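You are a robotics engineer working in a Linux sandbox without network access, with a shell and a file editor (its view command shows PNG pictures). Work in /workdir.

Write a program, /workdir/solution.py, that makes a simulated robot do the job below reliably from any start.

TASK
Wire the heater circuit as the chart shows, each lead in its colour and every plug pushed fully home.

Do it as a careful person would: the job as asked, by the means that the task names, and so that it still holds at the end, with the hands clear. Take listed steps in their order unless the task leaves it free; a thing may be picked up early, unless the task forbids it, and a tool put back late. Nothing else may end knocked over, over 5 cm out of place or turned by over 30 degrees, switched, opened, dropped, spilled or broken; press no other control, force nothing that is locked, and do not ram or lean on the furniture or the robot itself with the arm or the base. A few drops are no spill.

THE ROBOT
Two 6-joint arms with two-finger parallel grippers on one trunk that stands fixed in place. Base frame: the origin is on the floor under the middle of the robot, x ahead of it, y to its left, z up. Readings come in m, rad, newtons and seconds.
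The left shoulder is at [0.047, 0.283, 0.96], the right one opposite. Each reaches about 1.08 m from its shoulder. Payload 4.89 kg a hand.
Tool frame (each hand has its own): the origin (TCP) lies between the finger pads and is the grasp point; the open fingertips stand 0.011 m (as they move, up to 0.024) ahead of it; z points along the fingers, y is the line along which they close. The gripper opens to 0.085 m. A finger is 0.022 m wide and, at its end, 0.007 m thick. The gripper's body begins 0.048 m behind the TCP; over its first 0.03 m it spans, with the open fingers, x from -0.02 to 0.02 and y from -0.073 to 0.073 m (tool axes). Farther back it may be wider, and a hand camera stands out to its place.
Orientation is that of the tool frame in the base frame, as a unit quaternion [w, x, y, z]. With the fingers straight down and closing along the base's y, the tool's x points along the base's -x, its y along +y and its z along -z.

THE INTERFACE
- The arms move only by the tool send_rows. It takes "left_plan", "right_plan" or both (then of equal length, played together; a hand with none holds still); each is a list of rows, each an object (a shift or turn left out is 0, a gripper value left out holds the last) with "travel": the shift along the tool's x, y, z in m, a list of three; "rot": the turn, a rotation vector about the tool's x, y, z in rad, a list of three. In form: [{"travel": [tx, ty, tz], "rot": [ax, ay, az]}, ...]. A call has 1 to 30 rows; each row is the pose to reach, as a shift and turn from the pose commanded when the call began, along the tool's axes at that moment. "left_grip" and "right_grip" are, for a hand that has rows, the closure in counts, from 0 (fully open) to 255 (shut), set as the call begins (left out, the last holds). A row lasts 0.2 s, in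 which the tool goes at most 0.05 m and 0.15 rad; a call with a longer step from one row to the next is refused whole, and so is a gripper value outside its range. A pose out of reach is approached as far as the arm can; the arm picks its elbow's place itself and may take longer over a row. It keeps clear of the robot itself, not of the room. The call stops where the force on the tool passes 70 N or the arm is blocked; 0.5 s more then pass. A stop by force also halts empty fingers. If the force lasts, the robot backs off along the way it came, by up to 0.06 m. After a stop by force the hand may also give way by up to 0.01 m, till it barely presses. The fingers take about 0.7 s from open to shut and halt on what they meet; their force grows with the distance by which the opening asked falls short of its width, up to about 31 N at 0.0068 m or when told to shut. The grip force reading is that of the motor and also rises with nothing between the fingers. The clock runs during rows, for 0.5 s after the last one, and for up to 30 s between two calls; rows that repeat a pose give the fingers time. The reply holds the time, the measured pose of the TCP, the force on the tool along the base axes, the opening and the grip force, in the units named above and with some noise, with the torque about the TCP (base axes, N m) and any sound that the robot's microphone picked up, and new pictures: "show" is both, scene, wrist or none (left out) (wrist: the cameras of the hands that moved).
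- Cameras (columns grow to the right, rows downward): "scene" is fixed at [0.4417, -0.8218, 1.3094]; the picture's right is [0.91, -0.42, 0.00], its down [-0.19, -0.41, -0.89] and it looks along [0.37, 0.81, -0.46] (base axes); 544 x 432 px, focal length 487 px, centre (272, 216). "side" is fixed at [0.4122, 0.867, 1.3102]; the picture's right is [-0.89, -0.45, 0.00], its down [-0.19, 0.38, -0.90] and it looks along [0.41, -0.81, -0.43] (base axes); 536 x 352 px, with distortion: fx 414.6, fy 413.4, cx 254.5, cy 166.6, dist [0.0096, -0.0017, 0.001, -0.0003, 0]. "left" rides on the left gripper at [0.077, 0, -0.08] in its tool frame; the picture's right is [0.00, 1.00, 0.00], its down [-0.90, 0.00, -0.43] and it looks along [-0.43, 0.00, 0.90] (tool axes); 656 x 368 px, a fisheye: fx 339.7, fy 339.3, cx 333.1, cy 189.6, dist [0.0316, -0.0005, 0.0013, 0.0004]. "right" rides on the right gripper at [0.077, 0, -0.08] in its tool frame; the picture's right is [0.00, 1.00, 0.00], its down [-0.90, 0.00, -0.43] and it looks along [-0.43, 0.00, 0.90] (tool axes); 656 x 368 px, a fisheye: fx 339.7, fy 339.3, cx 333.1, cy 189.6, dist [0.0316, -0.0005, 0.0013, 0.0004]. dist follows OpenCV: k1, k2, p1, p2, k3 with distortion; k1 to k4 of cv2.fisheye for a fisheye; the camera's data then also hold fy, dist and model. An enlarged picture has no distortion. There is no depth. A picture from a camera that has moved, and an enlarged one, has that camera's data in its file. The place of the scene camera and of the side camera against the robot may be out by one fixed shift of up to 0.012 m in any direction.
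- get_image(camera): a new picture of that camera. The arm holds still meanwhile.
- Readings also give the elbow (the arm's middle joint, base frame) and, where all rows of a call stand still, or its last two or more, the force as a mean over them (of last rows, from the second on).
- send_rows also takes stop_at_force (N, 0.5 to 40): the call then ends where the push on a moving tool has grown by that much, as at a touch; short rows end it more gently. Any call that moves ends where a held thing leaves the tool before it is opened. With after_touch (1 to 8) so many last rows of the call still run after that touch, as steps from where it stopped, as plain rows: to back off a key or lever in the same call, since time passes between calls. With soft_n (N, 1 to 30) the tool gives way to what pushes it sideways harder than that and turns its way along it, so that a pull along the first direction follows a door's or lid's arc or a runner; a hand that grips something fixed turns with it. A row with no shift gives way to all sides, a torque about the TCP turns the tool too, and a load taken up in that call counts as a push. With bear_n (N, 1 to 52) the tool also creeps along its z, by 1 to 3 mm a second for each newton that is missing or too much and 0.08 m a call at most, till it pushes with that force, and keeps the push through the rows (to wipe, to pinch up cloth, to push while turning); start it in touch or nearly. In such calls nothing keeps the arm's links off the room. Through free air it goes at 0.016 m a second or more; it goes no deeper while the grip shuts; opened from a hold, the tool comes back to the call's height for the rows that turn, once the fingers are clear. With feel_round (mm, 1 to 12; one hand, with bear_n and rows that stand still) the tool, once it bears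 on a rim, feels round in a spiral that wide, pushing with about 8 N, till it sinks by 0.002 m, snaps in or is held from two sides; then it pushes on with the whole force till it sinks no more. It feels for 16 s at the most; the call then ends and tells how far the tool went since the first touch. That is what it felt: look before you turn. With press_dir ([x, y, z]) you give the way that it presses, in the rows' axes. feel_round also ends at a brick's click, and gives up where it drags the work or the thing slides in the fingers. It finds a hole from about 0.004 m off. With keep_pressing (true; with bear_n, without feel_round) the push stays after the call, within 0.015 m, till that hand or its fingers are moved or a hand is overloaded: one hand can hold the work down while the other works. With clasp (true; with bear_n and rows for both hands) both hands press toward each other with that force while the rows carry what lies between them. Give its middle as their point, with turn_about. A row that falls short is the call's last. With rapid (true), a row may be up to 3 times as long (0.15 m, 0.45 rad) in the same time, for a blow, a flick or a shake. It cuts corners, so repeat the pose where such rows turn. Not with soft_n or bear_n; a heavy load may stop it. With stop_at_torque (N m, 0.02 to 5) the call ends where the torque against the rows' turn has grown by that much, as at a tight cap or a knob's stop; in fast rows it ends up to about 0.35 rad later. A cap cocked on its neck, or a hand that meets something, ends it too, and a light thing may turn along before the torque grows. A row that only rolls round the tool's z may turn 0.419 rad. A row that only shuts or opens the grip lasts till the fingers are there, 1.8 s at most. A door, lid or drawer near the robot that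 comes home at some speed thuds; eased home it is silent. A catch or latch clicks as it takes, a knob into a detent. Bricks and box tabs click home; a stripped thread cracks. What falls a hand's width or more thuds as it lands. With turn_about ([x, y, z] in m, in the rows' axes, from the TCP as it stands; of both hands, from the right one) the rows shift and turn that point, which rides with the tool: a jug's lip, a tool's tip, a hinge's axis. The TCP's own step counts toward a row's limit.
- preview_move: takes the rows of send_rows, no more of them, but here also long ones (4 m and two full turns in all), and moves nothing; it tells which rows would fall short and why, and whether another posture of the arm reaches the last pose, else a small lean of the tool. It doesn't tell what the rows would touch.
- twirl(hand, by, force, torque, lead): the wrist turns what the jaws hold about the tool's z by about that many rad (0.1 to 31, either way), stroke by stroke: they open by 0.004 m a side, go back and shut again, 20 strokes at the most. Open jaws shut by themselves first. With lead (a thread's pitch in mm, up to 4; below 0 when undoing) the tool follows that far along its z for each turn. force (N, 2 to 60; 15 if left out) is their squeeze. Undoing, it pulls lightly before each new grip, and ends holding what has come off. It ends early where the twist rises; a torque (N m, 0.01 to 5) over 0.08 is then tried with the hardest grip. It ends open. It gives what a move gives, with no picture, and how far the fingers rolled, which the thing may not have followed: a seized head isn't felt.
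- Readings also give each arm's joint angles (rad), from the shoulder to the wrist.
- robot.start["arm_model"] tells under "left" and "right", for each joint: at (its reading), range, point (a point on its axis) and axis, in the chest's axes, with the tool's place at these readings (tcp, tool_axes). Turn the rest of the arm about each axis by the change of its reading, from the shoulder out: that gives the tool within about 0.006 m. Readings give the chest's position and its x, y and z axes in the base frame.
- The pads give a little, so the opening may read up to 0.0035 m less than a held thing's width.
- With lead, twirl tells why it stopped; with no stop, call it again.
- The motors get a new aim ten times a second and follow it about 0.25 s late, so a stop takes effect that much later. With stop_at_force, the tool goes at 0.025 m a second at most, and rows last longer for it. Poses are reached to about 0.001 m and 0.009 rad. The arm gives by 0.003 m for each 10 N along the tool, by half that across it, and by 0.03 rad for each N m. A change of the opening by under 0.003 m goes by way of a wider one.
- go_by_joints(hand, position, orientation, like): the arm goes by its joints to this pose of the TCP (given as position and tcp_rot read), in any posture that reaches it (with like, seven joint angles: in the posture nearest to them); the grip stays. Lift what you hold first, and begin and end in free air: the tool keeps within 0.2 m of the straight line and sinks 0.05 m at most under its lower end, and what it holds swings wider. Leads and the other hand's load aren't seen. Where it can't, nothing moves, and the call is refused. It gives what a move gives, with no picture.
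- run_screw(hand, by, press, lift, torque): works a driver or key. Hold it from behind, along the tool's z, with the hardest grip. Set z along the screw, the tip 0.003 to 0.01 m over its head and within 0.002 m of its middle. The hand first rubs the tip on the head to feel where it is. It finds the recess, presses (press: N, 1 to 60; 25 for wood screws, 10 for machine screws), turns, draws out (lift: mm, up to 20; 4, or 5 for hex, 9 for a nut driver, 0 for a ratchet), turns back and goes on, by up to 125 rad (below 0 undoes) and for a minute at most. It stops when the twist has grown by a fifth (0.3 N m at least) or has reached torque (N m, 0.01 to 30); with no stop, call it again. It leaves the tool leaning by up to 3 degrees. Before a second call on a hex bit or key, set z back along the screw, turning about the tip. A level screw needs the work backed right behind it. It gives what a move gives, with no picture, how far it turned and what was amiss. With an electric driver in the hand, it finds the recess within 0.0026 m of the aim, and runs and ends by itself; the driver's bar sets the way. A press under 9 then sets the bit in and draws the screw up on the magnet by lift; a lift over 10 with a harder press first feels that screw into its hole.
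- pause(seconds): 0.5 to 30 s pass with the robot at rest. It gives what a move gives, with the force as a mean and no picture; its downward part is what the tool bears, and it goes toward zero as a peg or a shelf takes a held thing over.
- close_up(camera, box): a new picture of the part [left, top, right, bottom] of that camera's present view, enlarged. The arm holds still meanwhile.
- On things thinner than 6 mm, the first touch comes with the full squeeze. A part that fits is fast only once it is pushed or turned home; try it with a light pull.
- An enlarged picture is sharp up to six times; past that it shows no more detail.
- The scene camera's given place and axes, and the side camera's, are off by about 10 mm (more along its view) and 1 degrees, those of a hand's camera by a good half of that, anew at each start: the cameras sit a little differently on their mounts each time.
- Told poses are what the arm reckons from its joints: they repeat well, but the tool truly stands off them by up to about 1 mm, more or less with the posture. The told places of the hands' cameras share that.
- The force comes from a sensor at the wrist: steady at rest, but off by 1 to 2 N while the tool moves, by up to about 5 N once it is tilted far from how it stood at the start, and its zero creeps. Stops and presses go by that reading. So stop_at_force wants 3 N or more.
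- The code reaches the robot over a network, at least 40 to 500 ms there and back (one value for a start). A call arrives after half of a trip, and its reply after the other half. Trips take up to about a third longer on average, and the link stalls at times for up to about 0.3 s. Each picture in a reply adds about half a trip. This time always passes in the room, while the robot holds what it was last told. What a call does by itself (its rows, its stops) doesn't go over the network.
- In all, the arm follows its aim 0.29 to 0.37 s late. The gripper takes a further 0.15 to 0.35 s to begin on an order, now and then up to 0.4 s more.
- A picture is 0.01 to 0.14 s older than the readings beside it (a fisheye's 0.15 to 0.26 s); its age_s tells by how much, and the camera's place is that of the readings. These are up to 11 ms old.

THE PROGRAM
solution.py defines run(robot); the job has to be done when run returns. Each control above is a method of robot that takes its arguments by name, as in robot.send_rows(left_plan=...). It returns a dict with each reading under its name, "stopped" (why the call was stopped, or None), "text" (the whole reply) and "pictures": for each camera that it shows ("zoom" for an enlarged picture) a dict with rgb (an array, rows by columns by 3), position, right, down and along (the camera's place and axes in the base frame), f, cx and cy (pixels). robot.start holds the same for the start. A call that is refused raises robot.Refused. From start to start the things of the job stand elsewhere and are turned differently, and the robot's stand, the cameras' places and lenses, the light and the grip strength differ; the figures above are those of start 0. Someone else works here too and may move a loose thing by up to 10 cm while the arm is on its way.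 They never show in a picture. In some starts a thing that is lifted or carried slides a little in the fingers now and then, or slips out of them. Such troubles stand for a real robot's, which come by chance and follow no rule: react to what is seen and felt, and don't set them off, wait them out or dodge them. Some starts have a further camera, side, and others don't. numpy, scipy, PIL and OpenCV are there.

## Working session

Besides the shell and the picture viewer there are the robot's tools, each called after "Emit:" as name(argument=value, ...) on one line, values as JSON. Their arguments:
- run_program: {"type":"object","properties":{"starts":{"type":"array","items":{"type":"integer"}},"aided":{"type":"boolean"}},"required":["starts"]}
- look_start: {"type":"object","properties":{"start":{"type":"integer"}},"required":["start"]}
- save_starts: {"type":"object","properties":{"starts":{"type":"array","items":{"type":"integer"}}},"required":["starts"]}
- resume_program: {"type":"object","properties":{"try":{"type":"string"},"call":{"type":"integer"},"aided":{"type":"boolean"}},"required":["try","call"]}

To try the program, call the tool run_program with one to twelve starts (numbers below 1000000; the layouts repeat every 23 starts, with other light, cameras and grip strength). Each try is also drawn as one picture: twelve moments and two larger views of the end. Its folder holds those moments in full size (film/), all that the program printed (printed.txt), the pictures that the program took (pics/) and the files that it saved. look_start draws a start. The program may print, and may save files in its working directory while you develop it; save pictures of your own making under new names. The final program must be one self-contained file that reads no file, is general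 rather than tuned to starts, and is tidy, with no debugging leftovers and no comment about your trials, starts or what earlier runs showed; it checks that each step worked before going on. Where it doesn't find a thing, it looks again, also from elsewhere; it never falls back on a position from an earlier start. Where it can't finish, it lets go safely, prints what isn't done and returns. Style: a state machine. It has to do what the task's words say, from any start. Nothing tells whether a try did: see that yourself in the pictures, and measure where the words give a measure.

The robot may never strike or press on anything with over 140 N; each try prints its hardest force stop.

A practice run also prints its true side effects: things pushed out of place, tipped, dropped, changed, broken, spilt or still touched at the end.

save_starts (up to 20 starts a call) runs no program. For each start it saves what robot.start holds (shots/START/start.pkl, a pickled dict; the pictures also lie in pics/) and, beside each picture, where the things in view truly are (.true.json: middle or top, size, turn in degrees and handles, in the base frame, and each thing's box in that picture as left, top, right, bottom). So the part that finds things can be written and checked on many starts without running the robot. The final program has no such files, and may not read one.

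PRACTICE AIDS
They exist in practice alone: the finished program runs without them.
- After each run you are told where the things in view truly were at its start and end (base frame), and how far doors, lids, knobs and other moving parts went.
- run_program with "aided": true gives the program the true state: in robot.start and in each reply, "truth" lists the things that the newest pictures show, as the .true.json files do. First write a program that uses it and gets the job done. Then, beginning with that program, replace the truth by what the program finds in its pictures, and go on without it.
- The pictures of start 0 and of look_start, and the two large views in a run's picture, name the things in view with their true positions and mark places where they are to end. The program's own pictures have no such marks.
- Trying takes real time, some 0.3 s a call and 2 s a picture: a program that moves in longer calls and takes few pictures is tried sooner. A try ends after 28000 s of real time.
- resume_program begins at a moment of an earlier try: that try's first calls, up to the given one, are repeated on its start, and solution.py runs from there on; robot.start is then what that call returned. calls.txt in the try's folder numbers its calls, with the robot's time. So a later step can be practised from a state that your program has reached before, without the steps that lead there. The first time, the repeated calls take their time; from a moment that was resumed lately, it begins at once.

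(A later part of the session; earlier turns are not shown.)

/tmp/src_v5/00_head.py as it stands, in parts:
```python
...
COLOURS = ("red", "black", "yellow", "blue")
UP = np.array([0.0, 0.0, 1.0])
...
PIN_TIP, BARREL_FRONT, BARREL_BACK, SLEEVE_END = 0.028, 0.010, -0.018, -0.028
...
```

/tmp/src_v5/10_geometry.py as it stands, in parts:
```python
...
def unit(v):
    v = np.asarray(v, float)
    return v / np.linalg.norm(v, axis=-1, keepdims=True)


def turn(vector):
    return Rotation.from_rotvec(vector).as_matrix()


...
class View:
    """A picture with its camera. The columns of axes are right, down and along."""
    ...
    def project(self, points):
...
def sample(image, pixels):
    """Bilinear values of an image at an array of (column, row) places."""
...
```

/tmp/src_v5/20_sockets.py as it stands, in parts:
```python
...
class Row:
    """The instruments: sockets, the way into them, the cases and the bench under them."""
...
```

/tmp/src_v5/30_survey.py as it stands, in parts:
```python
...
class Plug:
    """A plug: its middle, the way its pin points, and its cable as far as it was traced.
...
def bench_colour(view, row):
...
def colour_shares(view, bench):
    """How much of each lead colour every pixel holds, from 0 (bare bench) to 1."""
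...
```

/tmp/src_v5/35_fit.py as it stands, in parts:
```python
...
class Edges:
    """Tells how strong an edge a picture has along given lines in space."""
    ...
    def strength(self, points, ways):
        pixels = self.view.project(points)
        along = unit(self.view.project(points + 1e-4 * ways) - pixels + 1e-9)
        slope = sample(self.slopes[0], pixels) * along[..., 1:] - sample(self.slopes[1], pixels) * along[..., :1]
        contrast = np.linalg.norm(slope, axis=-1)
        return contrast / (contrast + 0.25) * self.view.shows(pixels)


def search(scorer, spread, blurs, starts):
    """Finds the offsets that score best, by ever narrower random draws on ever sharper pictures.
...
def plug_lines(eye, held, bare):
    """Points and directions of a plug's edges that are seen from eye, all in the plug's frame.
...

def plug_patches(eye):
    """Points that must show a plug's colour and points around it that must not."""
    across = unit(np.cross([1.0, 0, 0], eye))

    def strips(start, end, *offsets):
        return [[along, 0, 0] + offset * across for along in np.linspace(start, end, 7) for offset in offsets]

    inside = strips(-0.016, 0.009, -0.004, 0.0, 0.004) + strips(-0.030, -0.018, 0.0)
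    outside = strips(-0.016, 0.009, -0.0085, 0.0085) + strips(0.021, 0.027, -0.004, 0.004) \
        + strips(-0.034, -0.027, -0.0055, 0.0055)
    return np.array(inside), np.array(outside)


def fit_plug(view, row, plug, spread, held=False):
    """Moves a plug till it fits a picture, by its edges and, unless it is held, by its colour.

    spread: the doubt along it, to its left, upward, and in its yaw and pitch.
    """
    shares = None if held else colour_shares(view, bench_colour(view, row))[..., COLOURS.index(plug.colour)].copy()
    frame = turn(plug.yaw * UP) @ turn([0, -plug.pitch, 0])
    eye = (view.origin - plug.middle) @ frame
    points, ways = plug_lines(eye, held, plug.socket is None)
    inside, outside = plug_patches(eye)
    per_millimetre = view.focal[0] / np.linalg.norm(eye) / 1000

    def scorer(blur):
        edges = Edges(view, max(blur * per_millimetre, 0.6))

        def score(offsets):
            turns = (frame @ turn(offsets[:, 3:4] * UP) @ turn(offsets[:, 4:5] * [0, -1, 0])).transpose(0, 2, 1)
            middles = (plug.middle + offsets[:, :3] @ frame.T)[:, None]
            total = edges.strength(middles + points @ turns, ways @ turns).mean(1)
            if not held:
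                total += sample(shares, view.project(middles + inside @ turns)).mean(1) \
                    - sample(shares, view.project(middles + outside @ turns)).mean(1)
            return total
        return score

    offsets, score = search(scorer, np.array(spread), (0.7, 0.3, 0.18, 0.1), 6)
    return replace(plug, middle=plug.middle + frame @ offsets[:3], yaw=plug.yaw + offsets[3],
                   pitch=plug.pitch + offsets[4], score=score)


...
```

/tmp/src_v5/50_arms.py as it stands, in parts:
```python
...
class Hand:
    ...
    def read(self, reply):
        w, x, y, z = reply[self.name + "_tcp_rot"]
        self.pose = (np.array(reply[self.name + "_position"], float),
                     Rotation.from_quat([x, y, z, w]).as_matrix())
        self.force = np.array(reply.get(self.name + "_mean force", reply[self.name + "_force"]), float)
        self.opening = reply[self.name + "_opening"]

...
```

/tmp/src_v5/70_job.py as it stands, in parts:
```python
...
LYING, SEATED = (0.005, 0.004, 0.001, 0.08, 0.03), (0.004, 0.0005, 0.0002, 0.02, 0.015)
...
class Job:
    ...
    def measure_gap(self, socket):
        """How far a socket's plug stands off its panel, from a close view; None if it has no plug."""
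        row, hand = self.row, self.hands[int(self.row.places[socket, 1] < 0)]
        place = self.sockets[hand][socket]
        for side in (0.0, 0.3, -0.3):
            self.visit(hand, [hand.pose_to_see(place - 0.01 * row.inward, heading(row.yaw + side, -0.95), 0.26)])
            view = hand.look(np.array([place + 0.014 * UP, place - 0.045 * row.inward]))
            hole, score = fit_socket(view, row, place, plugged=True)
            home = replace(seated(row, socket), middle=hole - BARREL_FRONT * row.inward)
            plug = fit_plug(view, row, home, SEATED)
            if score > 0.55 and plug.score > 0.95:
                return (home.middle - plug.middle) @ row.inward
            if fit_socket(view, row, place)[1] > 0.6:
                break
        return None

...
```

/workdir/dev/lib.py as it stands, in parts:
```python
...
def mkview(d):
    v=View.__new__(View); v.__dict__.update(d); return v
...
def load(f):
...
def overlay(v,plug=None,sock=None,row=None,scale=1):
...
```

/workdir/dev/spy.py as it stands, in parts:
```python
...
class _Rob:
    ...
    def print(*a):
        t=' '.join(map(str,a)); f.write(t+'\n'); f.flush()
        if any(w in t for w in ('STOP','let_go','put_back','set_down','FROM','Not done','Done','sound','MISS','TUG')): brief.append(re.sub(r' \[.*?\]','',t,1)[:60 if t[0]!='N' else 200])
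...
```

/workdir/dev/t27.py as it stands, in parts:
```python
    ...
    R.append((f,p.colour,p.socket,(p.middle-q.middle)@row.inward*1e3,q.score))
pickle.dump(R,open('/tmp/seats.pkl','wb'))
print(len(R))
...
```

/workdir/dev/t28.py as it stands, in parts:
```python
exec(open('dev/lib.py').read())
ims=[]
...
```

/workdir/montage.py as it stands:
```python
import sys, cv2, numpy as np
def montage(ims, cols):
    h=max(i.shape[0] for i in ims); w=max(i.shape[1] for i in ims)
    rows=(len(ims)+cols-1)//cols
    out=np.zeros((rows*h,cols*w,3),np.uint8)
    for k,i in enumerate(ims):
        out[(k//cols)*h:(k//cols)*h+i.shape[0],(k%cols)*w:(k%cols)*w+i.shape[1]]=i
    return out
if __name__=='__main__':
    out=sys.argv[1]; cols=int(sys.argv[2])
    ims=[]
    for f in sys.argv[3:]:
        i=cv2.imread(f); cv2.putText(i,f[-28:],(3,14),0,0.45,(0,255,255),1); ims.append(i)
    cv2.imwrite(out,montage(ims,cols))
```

View /workdir/view/a.png

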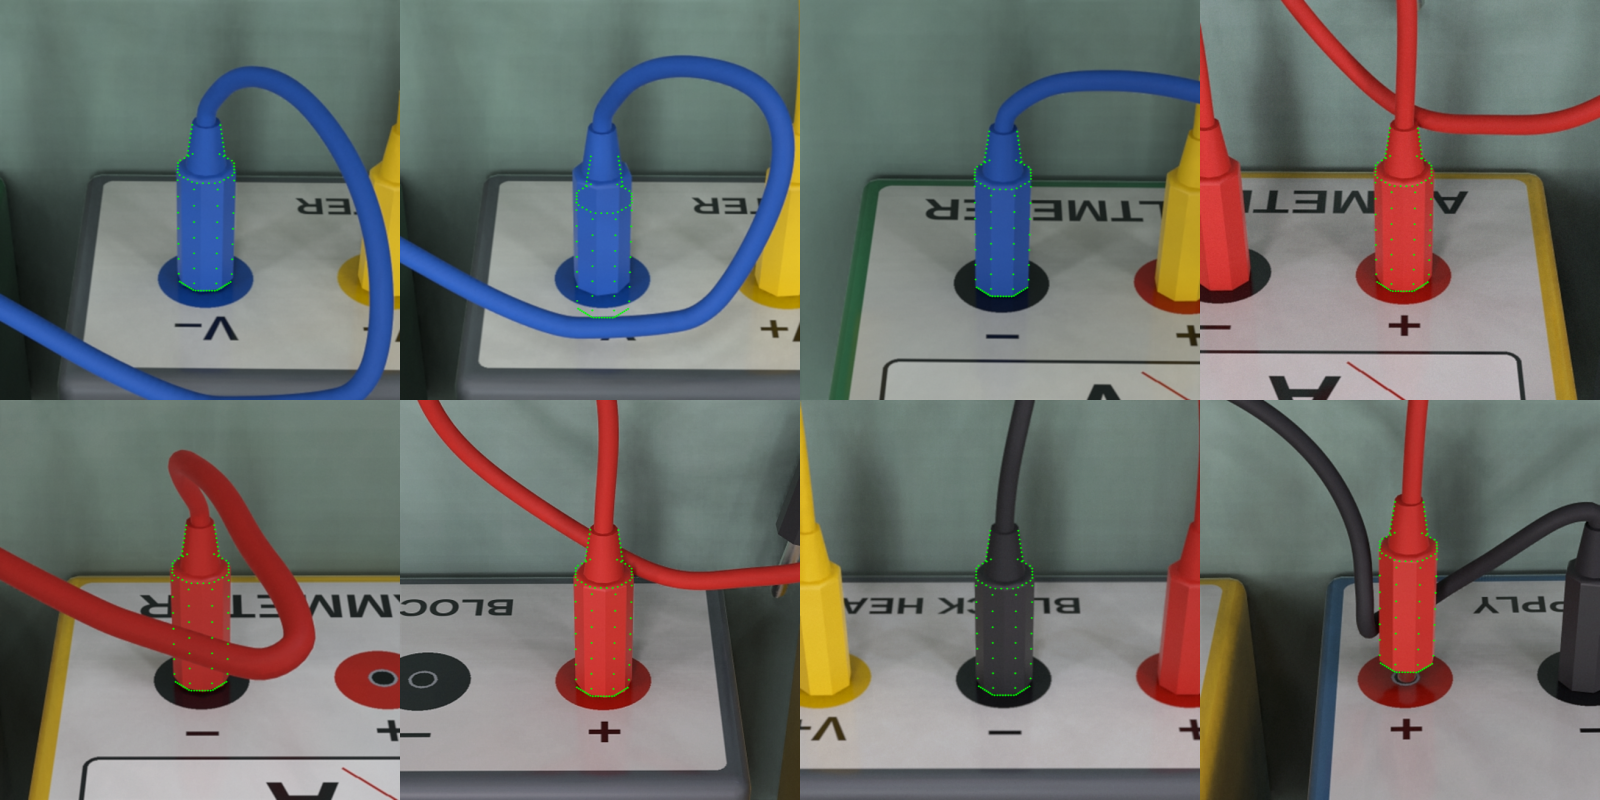

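```bash
cd /workdir && cat > dev/t29.py <<'E'
exec(open('dev/lib.py').read())
import multiprocessing as mp
R=pickle.load(open('/tmp/seats.pkl','rb')); rng=np.random.default_rng(0)
good=[r for r in R if r[4]>0.95]
pick=[r for r in good if r[3]>0.5 and 'start47/d[5-9]' not in r[0] or r[4]<1.25]+[good[i] for i in rng.choice(len(good),160,replace=False)]
G=np.arange(-10,16.01,0.1)*1e-3
def one(r):
    D=pickle.load(open(r[0],'rb')); v=mkview(D['view']); row=Row(D['places']); p,q=Plug(**D['plug']),Plug(**D['fit'])
    true=r[3]*1e-3
    if 'start81/d251' in r[0]: true=0.0096
    if r[3]<-3: true=0.001
    base=q.middle+((p.middle-q.middle)@row.inward)*row.inward
    F=turn(q.yaw*UP)@turn([0,-q.pitch*(r[3]>-3 and 'start81/d251' not in r[0]),0]); eye=(v.origin-base)@F
    sh=colour_shares(v,bench_colour(v,row))[...,COLOURS.index(p.colour)].copy(); pm=v.focal[0]/np.linalg.norm(eye)/1000
    E=Edges(v,max(0.1*pm,0.6)); M=(base-G[:,None]*row.inward)[:,None]
    P,W=plug_lines(eye,False,False); ac=unit(np.cross([1.0,0,0],eye))
    def st(a,b,*o): return np.array([[x,0,0]+k*ac for x in np.linspace(a,b,7) for k in o])
    col=lambda X: sample(sh,v.project(M+X@F.T)).sum(1)
    S=E.strength(M+P@F.T,W@F.T)
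    ar=math.atan2(eye[2],eye[1]); an=ar+np.linspace(-1.1,1.1,10)
    P2=np.c_[np.full(10,SLEEVE_END),0.00275*np.cos(an),0.00275*np.sin(an)]; W2=np.c_[0*an,-np.sin(an),np.cos(an)]
    return dict(f=r[0][5:-9],c=r[1],true=true,edge=S.mean(1),n=S.shape[1],end=E.strength(M+P2@F.T,W2@F.T).mean(1),
      barrel=col(st(-0.016,0.009,-0.004,0,0.004)),sleeve=col(st(-0.030,-0.018,0.0)),flank=col(st(-0.016,0.009,-0.0085,0.0085)),
      pin=col(st(0.021,0.027,-0.004,0.004)),neck=col(st(-0.034,-0.027,-0.0055,0.0055)),neck2=col(st(-0.030,-0.023,-0.005,0.005)),neck3=col(st(-0.029,-0.0225,-0.0046,0.0046)),
      sl2=col(st(-0.027,-0.020,-0.0022,0.0022)),back=col(st(-0.017,-0.011,-0.0046,0.0046)))
with mp.Pool(2) as P: O=P.map(one,pick)
pickle.dump((G,O),open('/tmp/prof.pkl','wb')); print(len(O))
E
python3 dev/t29.py; cat > dev/t30.py <<'E'
import pickle,numpy as np
G,O=pickle.load(open('/tmp/prof.pkl','rb'))
V={'now':lambda o:o['edge']+(o['barrel']+o['sleeve'])/28-(o['flank']+o['pin']+o['neck'])/42,
 'nopin':lambda o:o['edge']+(o['barrel']+o['sleeve'])/28-(o['flank']+o['neck'])/28,
 'neck2':lambda o:o['edge']+(o['barrel']+o['sleeve'])/28-(o['flank']+o['neck2'])/28,
 'neck3':lambda o:o['edge']+(o['barrel']+o['sleeve'])/28-(o['flank']+o['neck3'])/28,
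 'neck3+back':lambda o:o['edge']+(o['barrel']+o['sleeve']+o['back'])/42-(o['flank']+o['neck3'])/28,
 'neck3+back+end':lambda o:(o['edge']*o['n']+10*o['end'])/(o['n']+10)+(o['barrel']+o['sleeve']+o['back'])/42-(o['flank']+o['neck3'])/28,
 'neck2+back':lambda o:o['edge']+(o['barrel']+o['sleeve']+o['back'])/42-(o['flank']+o['neck2'])/28,
}
for k,f in V.items():
    A=[]
    for o in O:
        s=f(o); d=G-o['true']; near=abs(d)<0.0015; b=s[near].max()
        A.append((b-s[d<-0.0025].max(),b-s[d>0.0025].max(),d[near][s[near].argmax()]*1e3,b))
    A=np.array(A); i=np.argsort(A[:,:2].min(1))[:3]
    print('%-15s'%k,'in',np.percentile(A[:,0],[0,2,50]).round(2),'out',np.percentile(A[:,1],[0,2,50]).round(2),'err',np.percentile(A[:,2],[0,1,50,99,100]).round(2),'score',np.percentile(A[:,3],[0,2,50]).round(2),[(O[j]['f'],A[j,:2].round(2).tolist()) for j in i[:2]],'81:',[a[:2].round(2).tolist() for a,o in zip(A,O) if '81/d251' in o['f']])
E
python3 dev/t30.py
```

```text
203
now             in [-0.19  0.08  0.2 ] out [0.03 0.16 0.3 ] err [-1.   -0.88 -0.    0.05  0.07] score [0.95 1.15 1.45] [('018_start27/d346', [-0.19, 0.04]), ('018_start27/d280', [-0.19, 0.05])] 81: [[-0.08, 0.23]]
nopin           in [0.08 0.12 0.22] out [0.09 0.13 0.28] err [-1.1  -0.98  0.    0.07  0.92] score [1.03 1.14 1.48] [('018_start27/d389', [0.08, 0.17]), ('018_start27/d346', [0.08, 0.16])] 81: [[0.19, 0.24]]
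neck2           in [0.1  0.12 0.24] out [0.07 0.11 0.27] err [-1.1  -0.98  0.    0.12  0.92] score [1.08 1.13 1.48] [('021_start53/d365', [0.14, 0.07]), ('021_start53/d101', [0.21, 0.08])] 81: [[0.19, 0.24]]
neck3           in [0.12 0.16 0.27] out [0.05 0.09 0.27] err [-1.1  -0.98  0.    0.11  0.92] score [1.09 1.13 1.48] [('021_start53/d101', [0.24, 0.05]), ('021_start54/d177', [0.19, 0.08])] 81: [[0.2, 0.24]]
neck3+back      in [0.11 0.16 0.27] out [0.15 0.17 0.3 ] err [-1.1  -0.98  0.    0.11  0.92] score [1.08 1.14 1.48] [('026_start62/d215', [0.11, 0.15]), ('019_start43/d103', [0.13, 0.25])] 81: [[0.2, 0.26]]
neck3+back+end  in [0.13 0.17 0.28] out [0.13 0.17 0.3 ] err [-1.1  -0.98 -0.    0.21  0.54] score [1.08 1.13 1.46] [('026_start62/d191', [0.13, 0.13]), ('026_start62/d215', [0.14, 0.16])] 81: [[0.18, 0.22]]
neck2+back      in [0.1  0.12 0.24] out [0.15 0.17 0.3 ] err [-1.1  -0.98 -0.    0.12  0.92] score [1.07 1.13 1.48] [('019_start38/d339', [0.1, 0.25]), ('026_start62/d215', [0.11, 0.15])] 81: [[0.19, 0.26]]
```

```bash
cd /workdir && python3 - <<'E'
p='src/35_fit.py'; s=open(p).read()
s=s.replace('''def plug_patches(eye):
    """Points that must show a plug's colour and points around it that must not."""''','''def plug_patches(eye, bare):
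    """Points that must show a plug's colour and points around it, and around a bare pin, that must not."""''')
s=s.replace('''    outside = strips(-0.016, 0.009, -0.0085, 0.0085) + strips(0.021, 0.027, -0.004, 0.004) \\
        + strips(-0.034, -0.027, -0.0055, 0.0055)
''','''    outside = strips(-0.016, 0.009, -0.0085, 0.0085) + strips(-0.034, -0.027, -0.0055, 0.0055)
    if bare:
        outside += strips(0.021, 0.027, -0.004, 0.004)
''')
s=s.replace('plug_patches(eye)\n','plug_patches(eye, plug.socket is None)\n')
open(p,'w').write(s)
p='src/70_job.py'; s=open(p).read()
s=s.replace('''            if score > 0.55 and plug.score > 0.95:
                return (home.middle - plug.middle) @ row.inward
''','''            gap = (home.middle - plug.middle) @ row.inward
            if score > 0.55 and plug.score > 0.95 and gap > -0.001:
                return gap
''')
open(p,'w').write(s)
E
cat > dev/t31.py <<'E'
exec(open('dev/lib.py').read())
import multiprocessing as mp
R=pickle.load(open('/tmp/seats.pkl','rb')); rng=np.random.default_rng(1)
good=[r for r in R if r[4]>0.95]
pick=[r for r in R if r[4]<=0.95 or abs(r[3])>0.5 and 'start47/d[5-9]' not in r[0] or r[4]<1.3]+[good[i] for i in rng.choice(len(good),250,replace=False)]
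def one(r):
    D=pickle.load(open(r[0],'rb')); v=mkview(D['view']); row=Row(D['places']); p=Plug(**D['plug']); q=fit_plug(v,row,p,SEATED)
    return (*r,(p.middle-q.middle)@row.inward*1e3,q.score)
with mp.Pool(2) as P: O=P.map(one,pick)
e=np.array([o[3:] for o in O if o[4]<=0.95]); print('empty',len(e),np.sort(e[:,3])[-10:],e[np.argsort(e[:,3])[-10:],2])
h=np.array([o[3:] for o in O if o[4]>0.95 and abs(o[3])<0.5]); print('home',len(h),np.percentile(h[:,2],[0,1,50,99,100]),np.sort(h[:,3])[:10])
for o in O:
    if o[4]>0.95 and abs(o[3]-o[5])>0.25: print(o[0][5:-9],o[1],np.round(o[3:],2))
E
python3 dev/t31.py
```

```text
empty 139 [0.63   0.6314 0.6333 0.6369 0.6439 0.6504 0.6599 0.6617 0.8138 0.8257] [-3.8285 -3.976  -4.0224 -4.0715 -3.9253 -3.8549 -3.948  -4.013  -4.4982  1.3305]
home 288 [-0.411  -0.3397 -0.0526  0.3312  0.779 ] [1.0915 1.1253 1.1441 1.1455 1.1616 1.1631 1.1668 1.1686 1.1744 1.1797]
018_start27/d280 blue [-6.46  1.15  0.    1.33]
018_start27/d346 blue [-6.5   1.16  0.01  1.34]
018_start27/d389 blue [-6.83  1.16  0.04  1.34]
021_start47/d110 red [ 1.51  1.1  -3.97  1.08]
021_start47/d806 red [-0.02  1.28  0.78  1.33]
021_start47/d901 red [0.02 1.27 0.6  1.33]
026_start62/d191 red [3.06 1.31 3.59 1.41]
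028_start81/d251 yellow [3.6  1.29 9.68 1.57]
```

```bash
cd /workdir && cat > dev/t32.py <<'E'
exec(open('dev/lib.py').read())
ims=[]
for a in sys.argv[1:]:
    D=pickle.load(open('runs/%s_seat.pkl'%a,'rb')); v=mkview(D['view']); row=Row(D['places']); p=Plug(**D['plug']); q=fit_plug(v,row,p,SEATED)
    ims+=[overlay(v,Plug(**D['fit'])),overlay(v,q)]; print(a,(q.middle-p.middle)@row.frame*1e3,math.degrees(q.pitch),q.score)
ims=[cv2.resize(i,(400,400),interpolation=cv2.INTER_AREA) for i in ims]
cv2.imwrite('view/a.png',montage(ims,4))
E
python3 dev/t32.py 021_start47/d806 021_start47/d110
```

```text
021_start47/d806 [-0.779  -2.4557 -0.0267] 0.038495285952343646 1.329655512977156
021_start47/d110 [ 3.9666 -0.0477 -0.0206] -0.5727207263955171 1.0769378162015653
```

View /workdir/view/a.png

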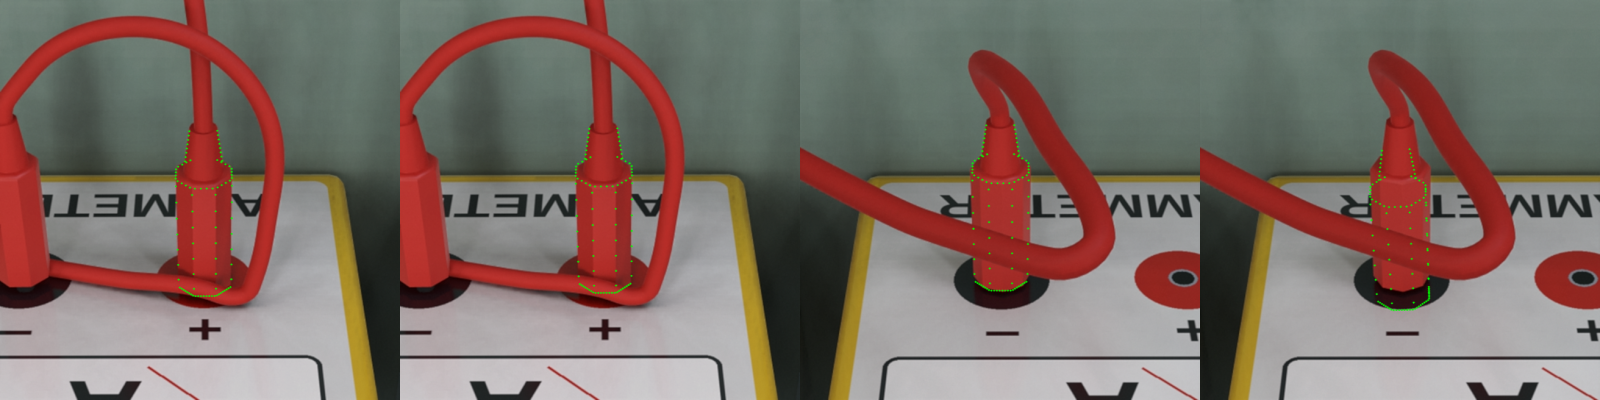

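```bash
cd /workdir && python3 - <<'E'
p='src/35_fit.py'; s=open(p).read()
s=s.replace('''    spread: the doubt along it, to its left, upward, and in its yaw and pitch.
''','''    spread: the doubt along it, to its left, upward, and in its yaw and pitch. A seated plug goes no deeper.
''')
s=s.replace('''    points, ways = plug_lines(eye, held, plug.socket is None)
    inside, outside = plug_patches(eye, plug.socket is None)
''','''    bare = plug.socket is None
    points, ways = plug_lines(eye, held, bare)
    inside, outside = plug_patches(eye, bare)
''')
s=s.replace('''            return total
''','''            return total if bare else total - (offsets[:, 0] > 0.001)
''')
open(p,'w').write(s)
p='src/70_job.py'; s=open(p).read()
s=s.replace('''            gap = (home.middle - plug.middle) @ row.inward
            if score > 0.55 and plug.score > 0.95 and gap > -0.001:
                return gap
''','''            if score > 0.55 and plug.score > 0.95:
                return (home.middle - plug.middle) @ row.inward
''')
open(p,'w').write(s)
E
python3 dev/t31.py
```

```text
empty 139 [0.4246 0.4389 0.44   0.4419 0.4555 0.459  0.4872 0.7937 0.8257 0.8732] [ 0.8256  0.2064  0.5028  1.1828  0.229   0.3211  0.3155 28.8574  1.3305  1.3432]
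home 288 [-0.411  -0.3397 -0.0508  0.269   0.5961] [1.0915 1.1258 1.1441 1.1455 1.1616 1.1631 1.1668 1.1686 1.1744 1.1797]
018_start27/d280 blue [-6.46  1.15  0.    1.33]
018_start27/d346 blue [-6.5   1.16  0.01  1.34]
018_start27/d389 blue [-6.83  1.16  0.04  1.34]
021_start47/d901 red [0.02 1.27 0.6  1.33]
026_start62/d191 red [3.06 1.31 3.59 1.41]
028_start81/d251 yellow [3.6  1.29 9.68 1.57]
```

```bash
cd /workdir && python3 - <<'E'
import pickle
R=pickle.load(open('/tmp/seats.pkl','rb'))
print(' '.join(r[0][5:-9] for r in sorted([r for r in R if r[4]<=0.95],key=lambda r:-r[4])[:4]),file=open('/tmp/l.txt','w'))
E
python3 dev/t32.py $(cat /tmp/l.txt)
```

```text
018_start35/d299 [-1.3305  2.1195  0.0349] -0.14570212388019357 0.8256760955353482
018_start35/d297 [-1.3432 -1.6106 -0.0798] -0.6407734775649264 0.8732367835669911
018_start28/d303 [-0.3155  0.1627 -0.0677] -0.349397386393529 0.4871597960787639
018_start36/d175 [-0.229   0.0826 -0.0798] -0.45933712861161213 0.4555278353417751
```

View /workdir/view/a.png

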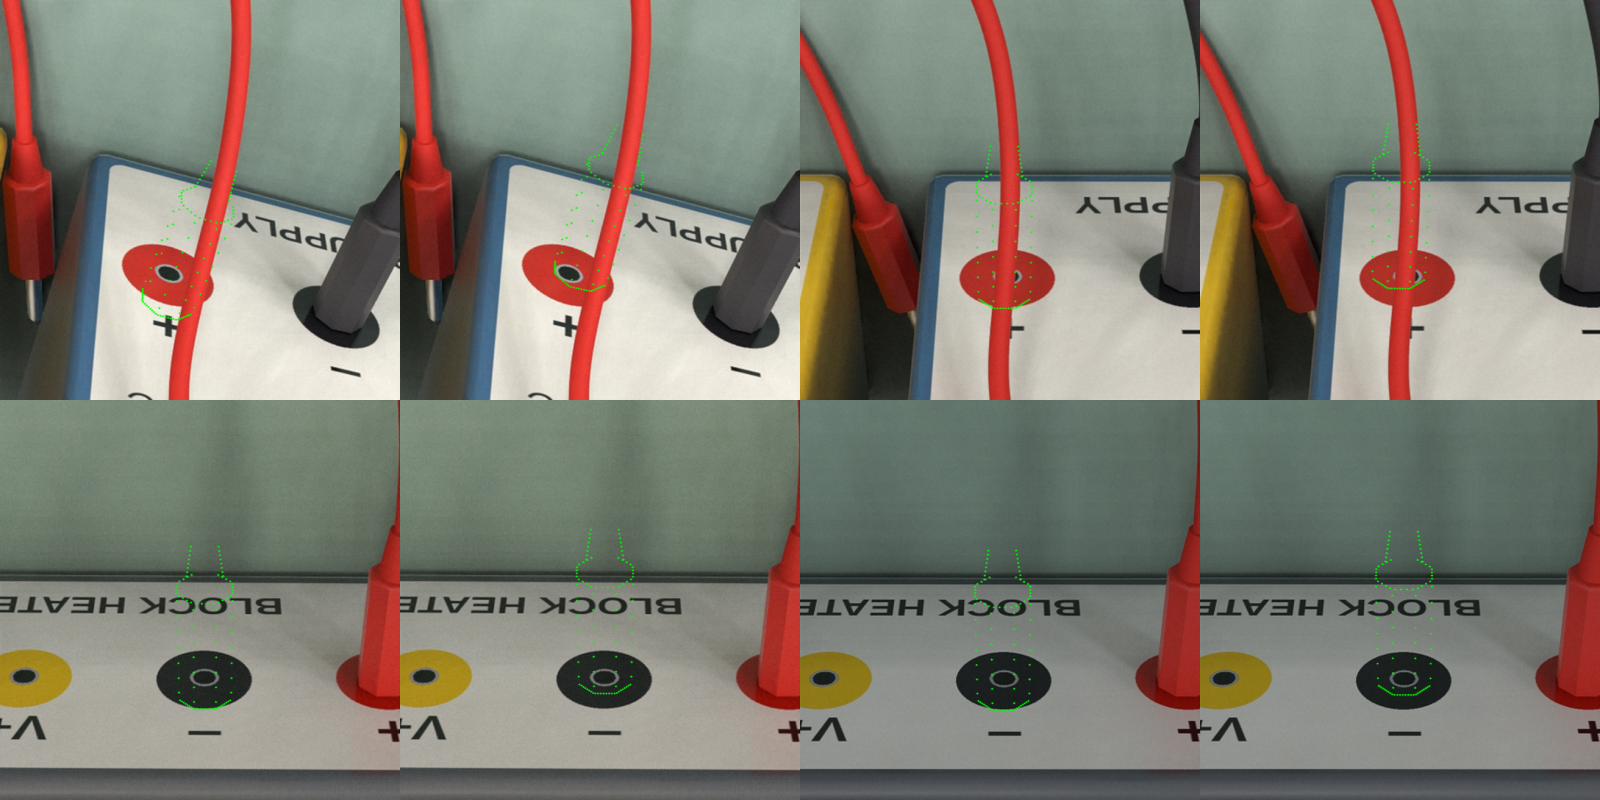

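```bash
cd /workdir && sed -i 's/plug.score > 0.95/plug.score > 0.98/' src/70_job.py; ls shots
```

```text
0
1
10
11
12
13
14
15
16
17
18
19
2
20
21
22
3
4
5
6
7
8
9
```

View /workdir/runs/028_start81/film.png

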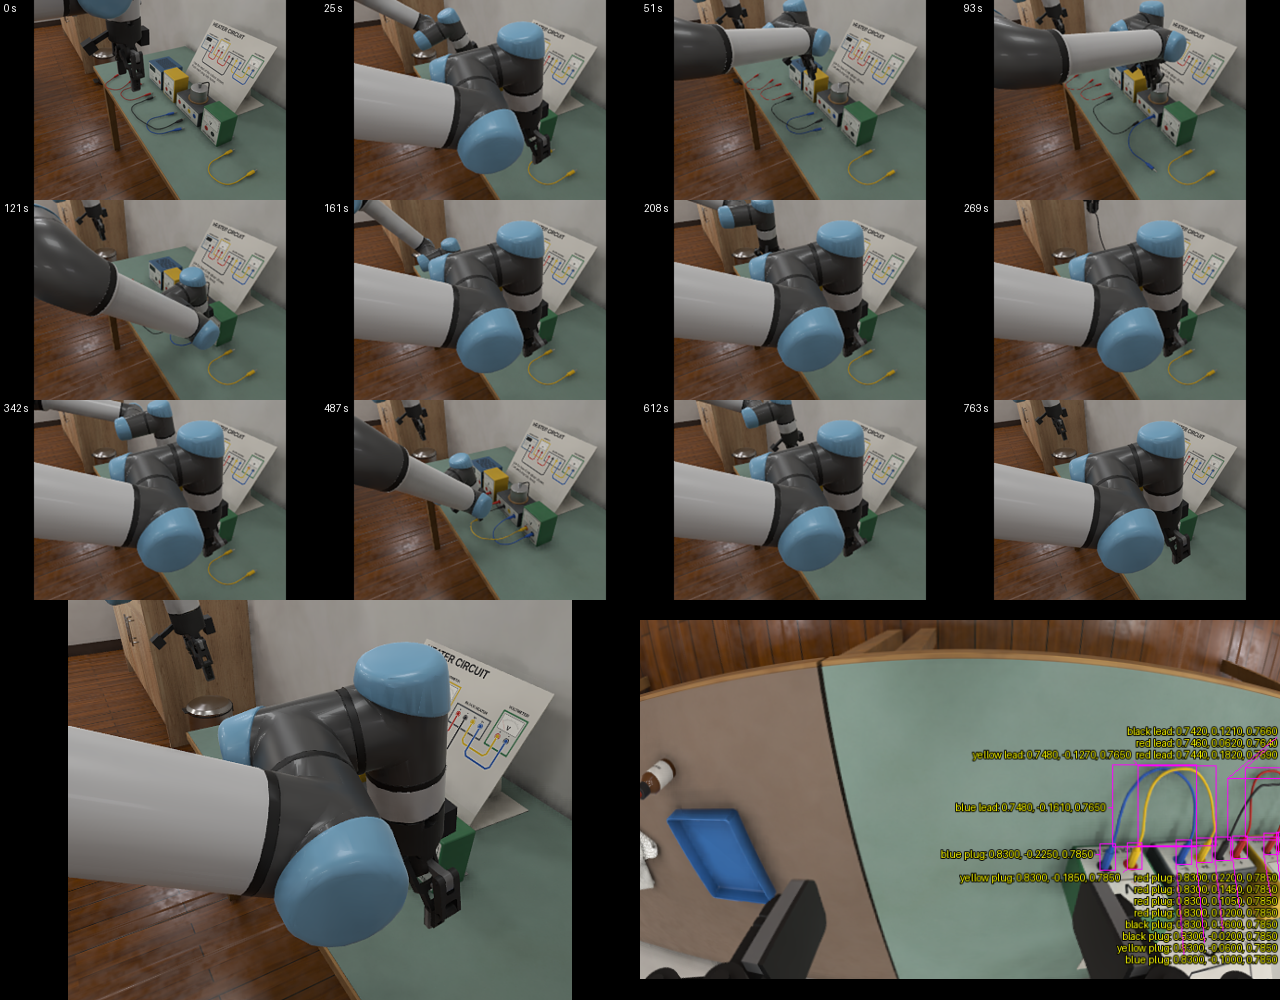

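```bash
cd /workdir && python3 - <<'E'
import json,glob,cv2,numpy as np
from montage import montage
ims=[]
for s in range(23):
    best=None
    for f in glob.glob(f'shots/{s}/pics/*.true.json'):
        for t in json.load(open(f))['things']:
            if 'chart' in t['name'] and ('scene' in f or 'side' in f):
                b=t['box']; a=(b[2]-b[0])*(b[3]-b[1])
                if best is None or a>best[0]: best=(a,f,b)
    if best is None: print(s,'no chart'); continue
    im=cv2.imread(best[1].replace('.true.json','.png')); l,t,r,b=[int(max(v,0)) for v in best[2]]
    im=cv2.resize(im[t:b,l:r],(260,220),interpolation=cv2.INTER_CUBIC); cv2.putText(im,str(s),(3,14),0,0.5,(0,255,255),1); ims.append(im)
cv2.imwrite('view/a.png',montage(ims,6)); print(len(ims))
E
```

```text
0 no chart
1 no chart
2 no chart
3 no chart
4 no chart
5 no chart
6 no chart
7 no chart
8 no chart
9 no chart
10 no chart
11 no chart
12 no chart
13 no chart
14 no chart
15 no chart
16 no chart
17 no chart
18 no chart
19 no chart
20 no chart
21 no chart
22 no chartTraceback (most recent call last):
  File "<stdin>", line 14, in <module>
  File "/workdir/montage.py", line 3, in montage
    h=max(i.shape[0] for i in ims); w=max(i.shape[1] for i in ims)
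ValueError: max() iterable argument is empty
```

View /workdir/view/a.png

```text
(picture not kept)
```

```bash
cd /workdir && python3 - <<'E'
import json,glob,collections
c=collections.Counter()
ex={}
for f in glob.glob('shots/*/pics/*.true.json'):
    for t in json.load(open(f))['things']:
        c[t['name']]+=1; ex[t['name']]=t
print(c)
for k,t in ex.items():
    if 'plug' not in k and 'lead' not in k: print(str(t)[:300])
E
```

```text
Counter({'red plug': 368, 'red lead': 184, 'black plug': 184, 'yellow plug': 184, 'blue plug': 184, 'black lead': 92, 'yellow lead': 92, 'blue lead': 92})
```

```bash
cd /workdir && cat > dev/charts.py <<'E'
exec(open('dev/lib.py').read())
# rectify the chart from the side or scene camera; its foot stands behind the row
ims=[]
for s in range(23):
    st=pickle.load(open(f'shots/{s}/start.pkl','rb')); P=st['pictures']; v=View(P['scene'])
    ys,zs=np.meshgrid(np.linspace(0.36,-0.40,330),np.linspace(1.14,0.80,150))
    X=np.stack([1.10+(zs-0.8)*0.27,ys,zs],-1)
    im=sample(v.rgb,v.project(X))[...,::-1].astype(np.float32); im=np.clip(im*230/np.percentile(im,92,axis=(0,1)),0,255).astype(np.uint8).copy()
    cv2.putText(im,str(s),(3,14),0,0.5,(0,0,255),1); ims.append(im)
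cv2.imwrite('view/a.png',montage(ims,4))
E
python3 dev/charts.py
```

```text
(no output)
```

View /workdir/view/a.png

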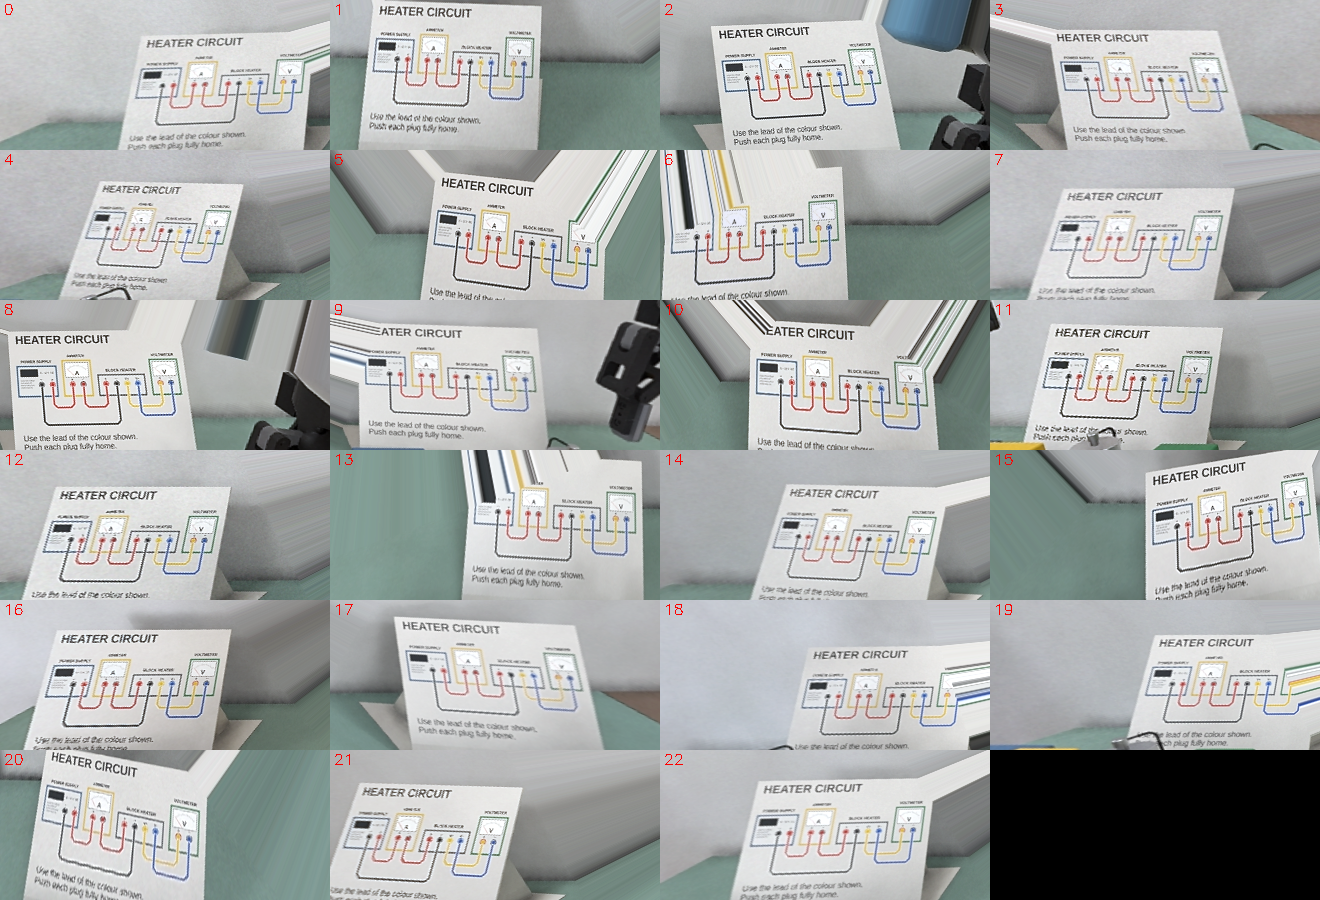

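```bash
cd /workdir && cat src/*.py > /tmp/final.py && awk 'length>115{print FILENAME":"FNR": "length}' src/*.py; python3 -m pyflakes /tmp/final.py 2>&1 | head; python3 - <<'E'
import ast,re,collections
s=open('/tmp/final.py').read(); t=ast.parse(s)
names=collections.Counter(re.findall(r'[A-Za-z_]\w*',s))
defs=set()
for n in ast.walk(t):
    if isinstance(n,(ast.FunctionDef,ast.ClassDef)): defs.add(n.name)
    if isinstance(n,ast.Name) and isinstance(n.ctx,ast.Store): defs.add(n.id)
    if isinstance(n,ast.Attribute) and isinstance(n.ctx,ast.Store): defs.add(n.attr)
print('used once:',[d for d in defs if names[d]<2])
for f in ast.walk(t):
    if isinstance(f,ast.FunctionDef):
        st={n.id for n in ast.walk(f) if isinstance(n,ast.Name) and isinstance(n.ctx,ast.Store)}|{a.arg for a in f.args.args}
        ld={n.id for n in ast.walk(f) if isinstance(n,ast.Name) and isinstance(n.ctx,ast.Load)}
        u=st-ld-{'_','self','cls'}
        if u: print(f.name,u)
print([f.name for f in ast.walk(t) if isinstance(f,(ast.FunctionDef,ast.ClassDef)) and not ast.get_docstring(f) and f.end_lineno-f.lineno>7])
print(len(s.split('\n')),[l for l in s.split('\n') if re.search(r'print|open\(|pickle|truth|trial|\bstart \d|\brun \d',l)])
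E
grep -c '' /tmp/final.py; grep -n -B3 '^# ------' /tmp/final.py | head -40
```

```text
src/60_plan.py:127: 121
src/60_plan.py:174: 122
src/60_plan.py:244: 116
src/60_plan.py:270: 119
src/60_plan.py:273: 120
src/60_plan.py:297: 120
src/60_plan.py:327: 118
src/70_job.py:70: 119
python3.13: No module named pyflakes
used once: ['run']
['disc_colour', '__init__', 'project', 'rays', '__init__', '__init__', 'bench_outline', 'scorer', '__init__', 'calibrate', 'choose']
1693 ['        print(f"Not done ({self.trouble}): {\'; \'.join(undone)}" if undone else "Done: all ten plugs are home.")']
1692
43-HOME_GAP = 0.0007
44-
45-
46:# ---------------------------------------------------------------- geometry
--
150-    return values.reshape(-1, *image.shape[2:])[:count].reshape(pixels.shape[:-1] + image.shape[2:])
151-
152-
153:# ---------------------------------------------------------------- sockets
--
340-        return box_distance(self.local(points), self.boxes)
341-
342-
343:# ---------------------------------------------------------------- survey of the leads
--
654-            self.plugs += plugs
655-
656-
657:# ---------------------------------------------------------------- close measurements
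--
797-    return place + row.frame @ offsets, score
798-
799-
800:# ---------------------------------------------------------------- the gripper's shape
--
830-    return view
831-
832-
833:# ---------------------------------------------------------------- arms
--
970-    return True
971-
972-
973:# ---------------------------------------------------------------- choosing the next plug
--
1326-        costs = self.unrest(spots, lead) + self.slack(plug, spots) + 20 * plan_distance(spots, near[None])
1327-        mate = plug.lead[-1].middle if move.landing is None else move.landing
1328-        return spots[(costs + 7 * ramp(plan_distance(spots, mate[None]), 0.08, 0.02)).argmin()]
1329:# ---------------------------------------------------------------- the job
```

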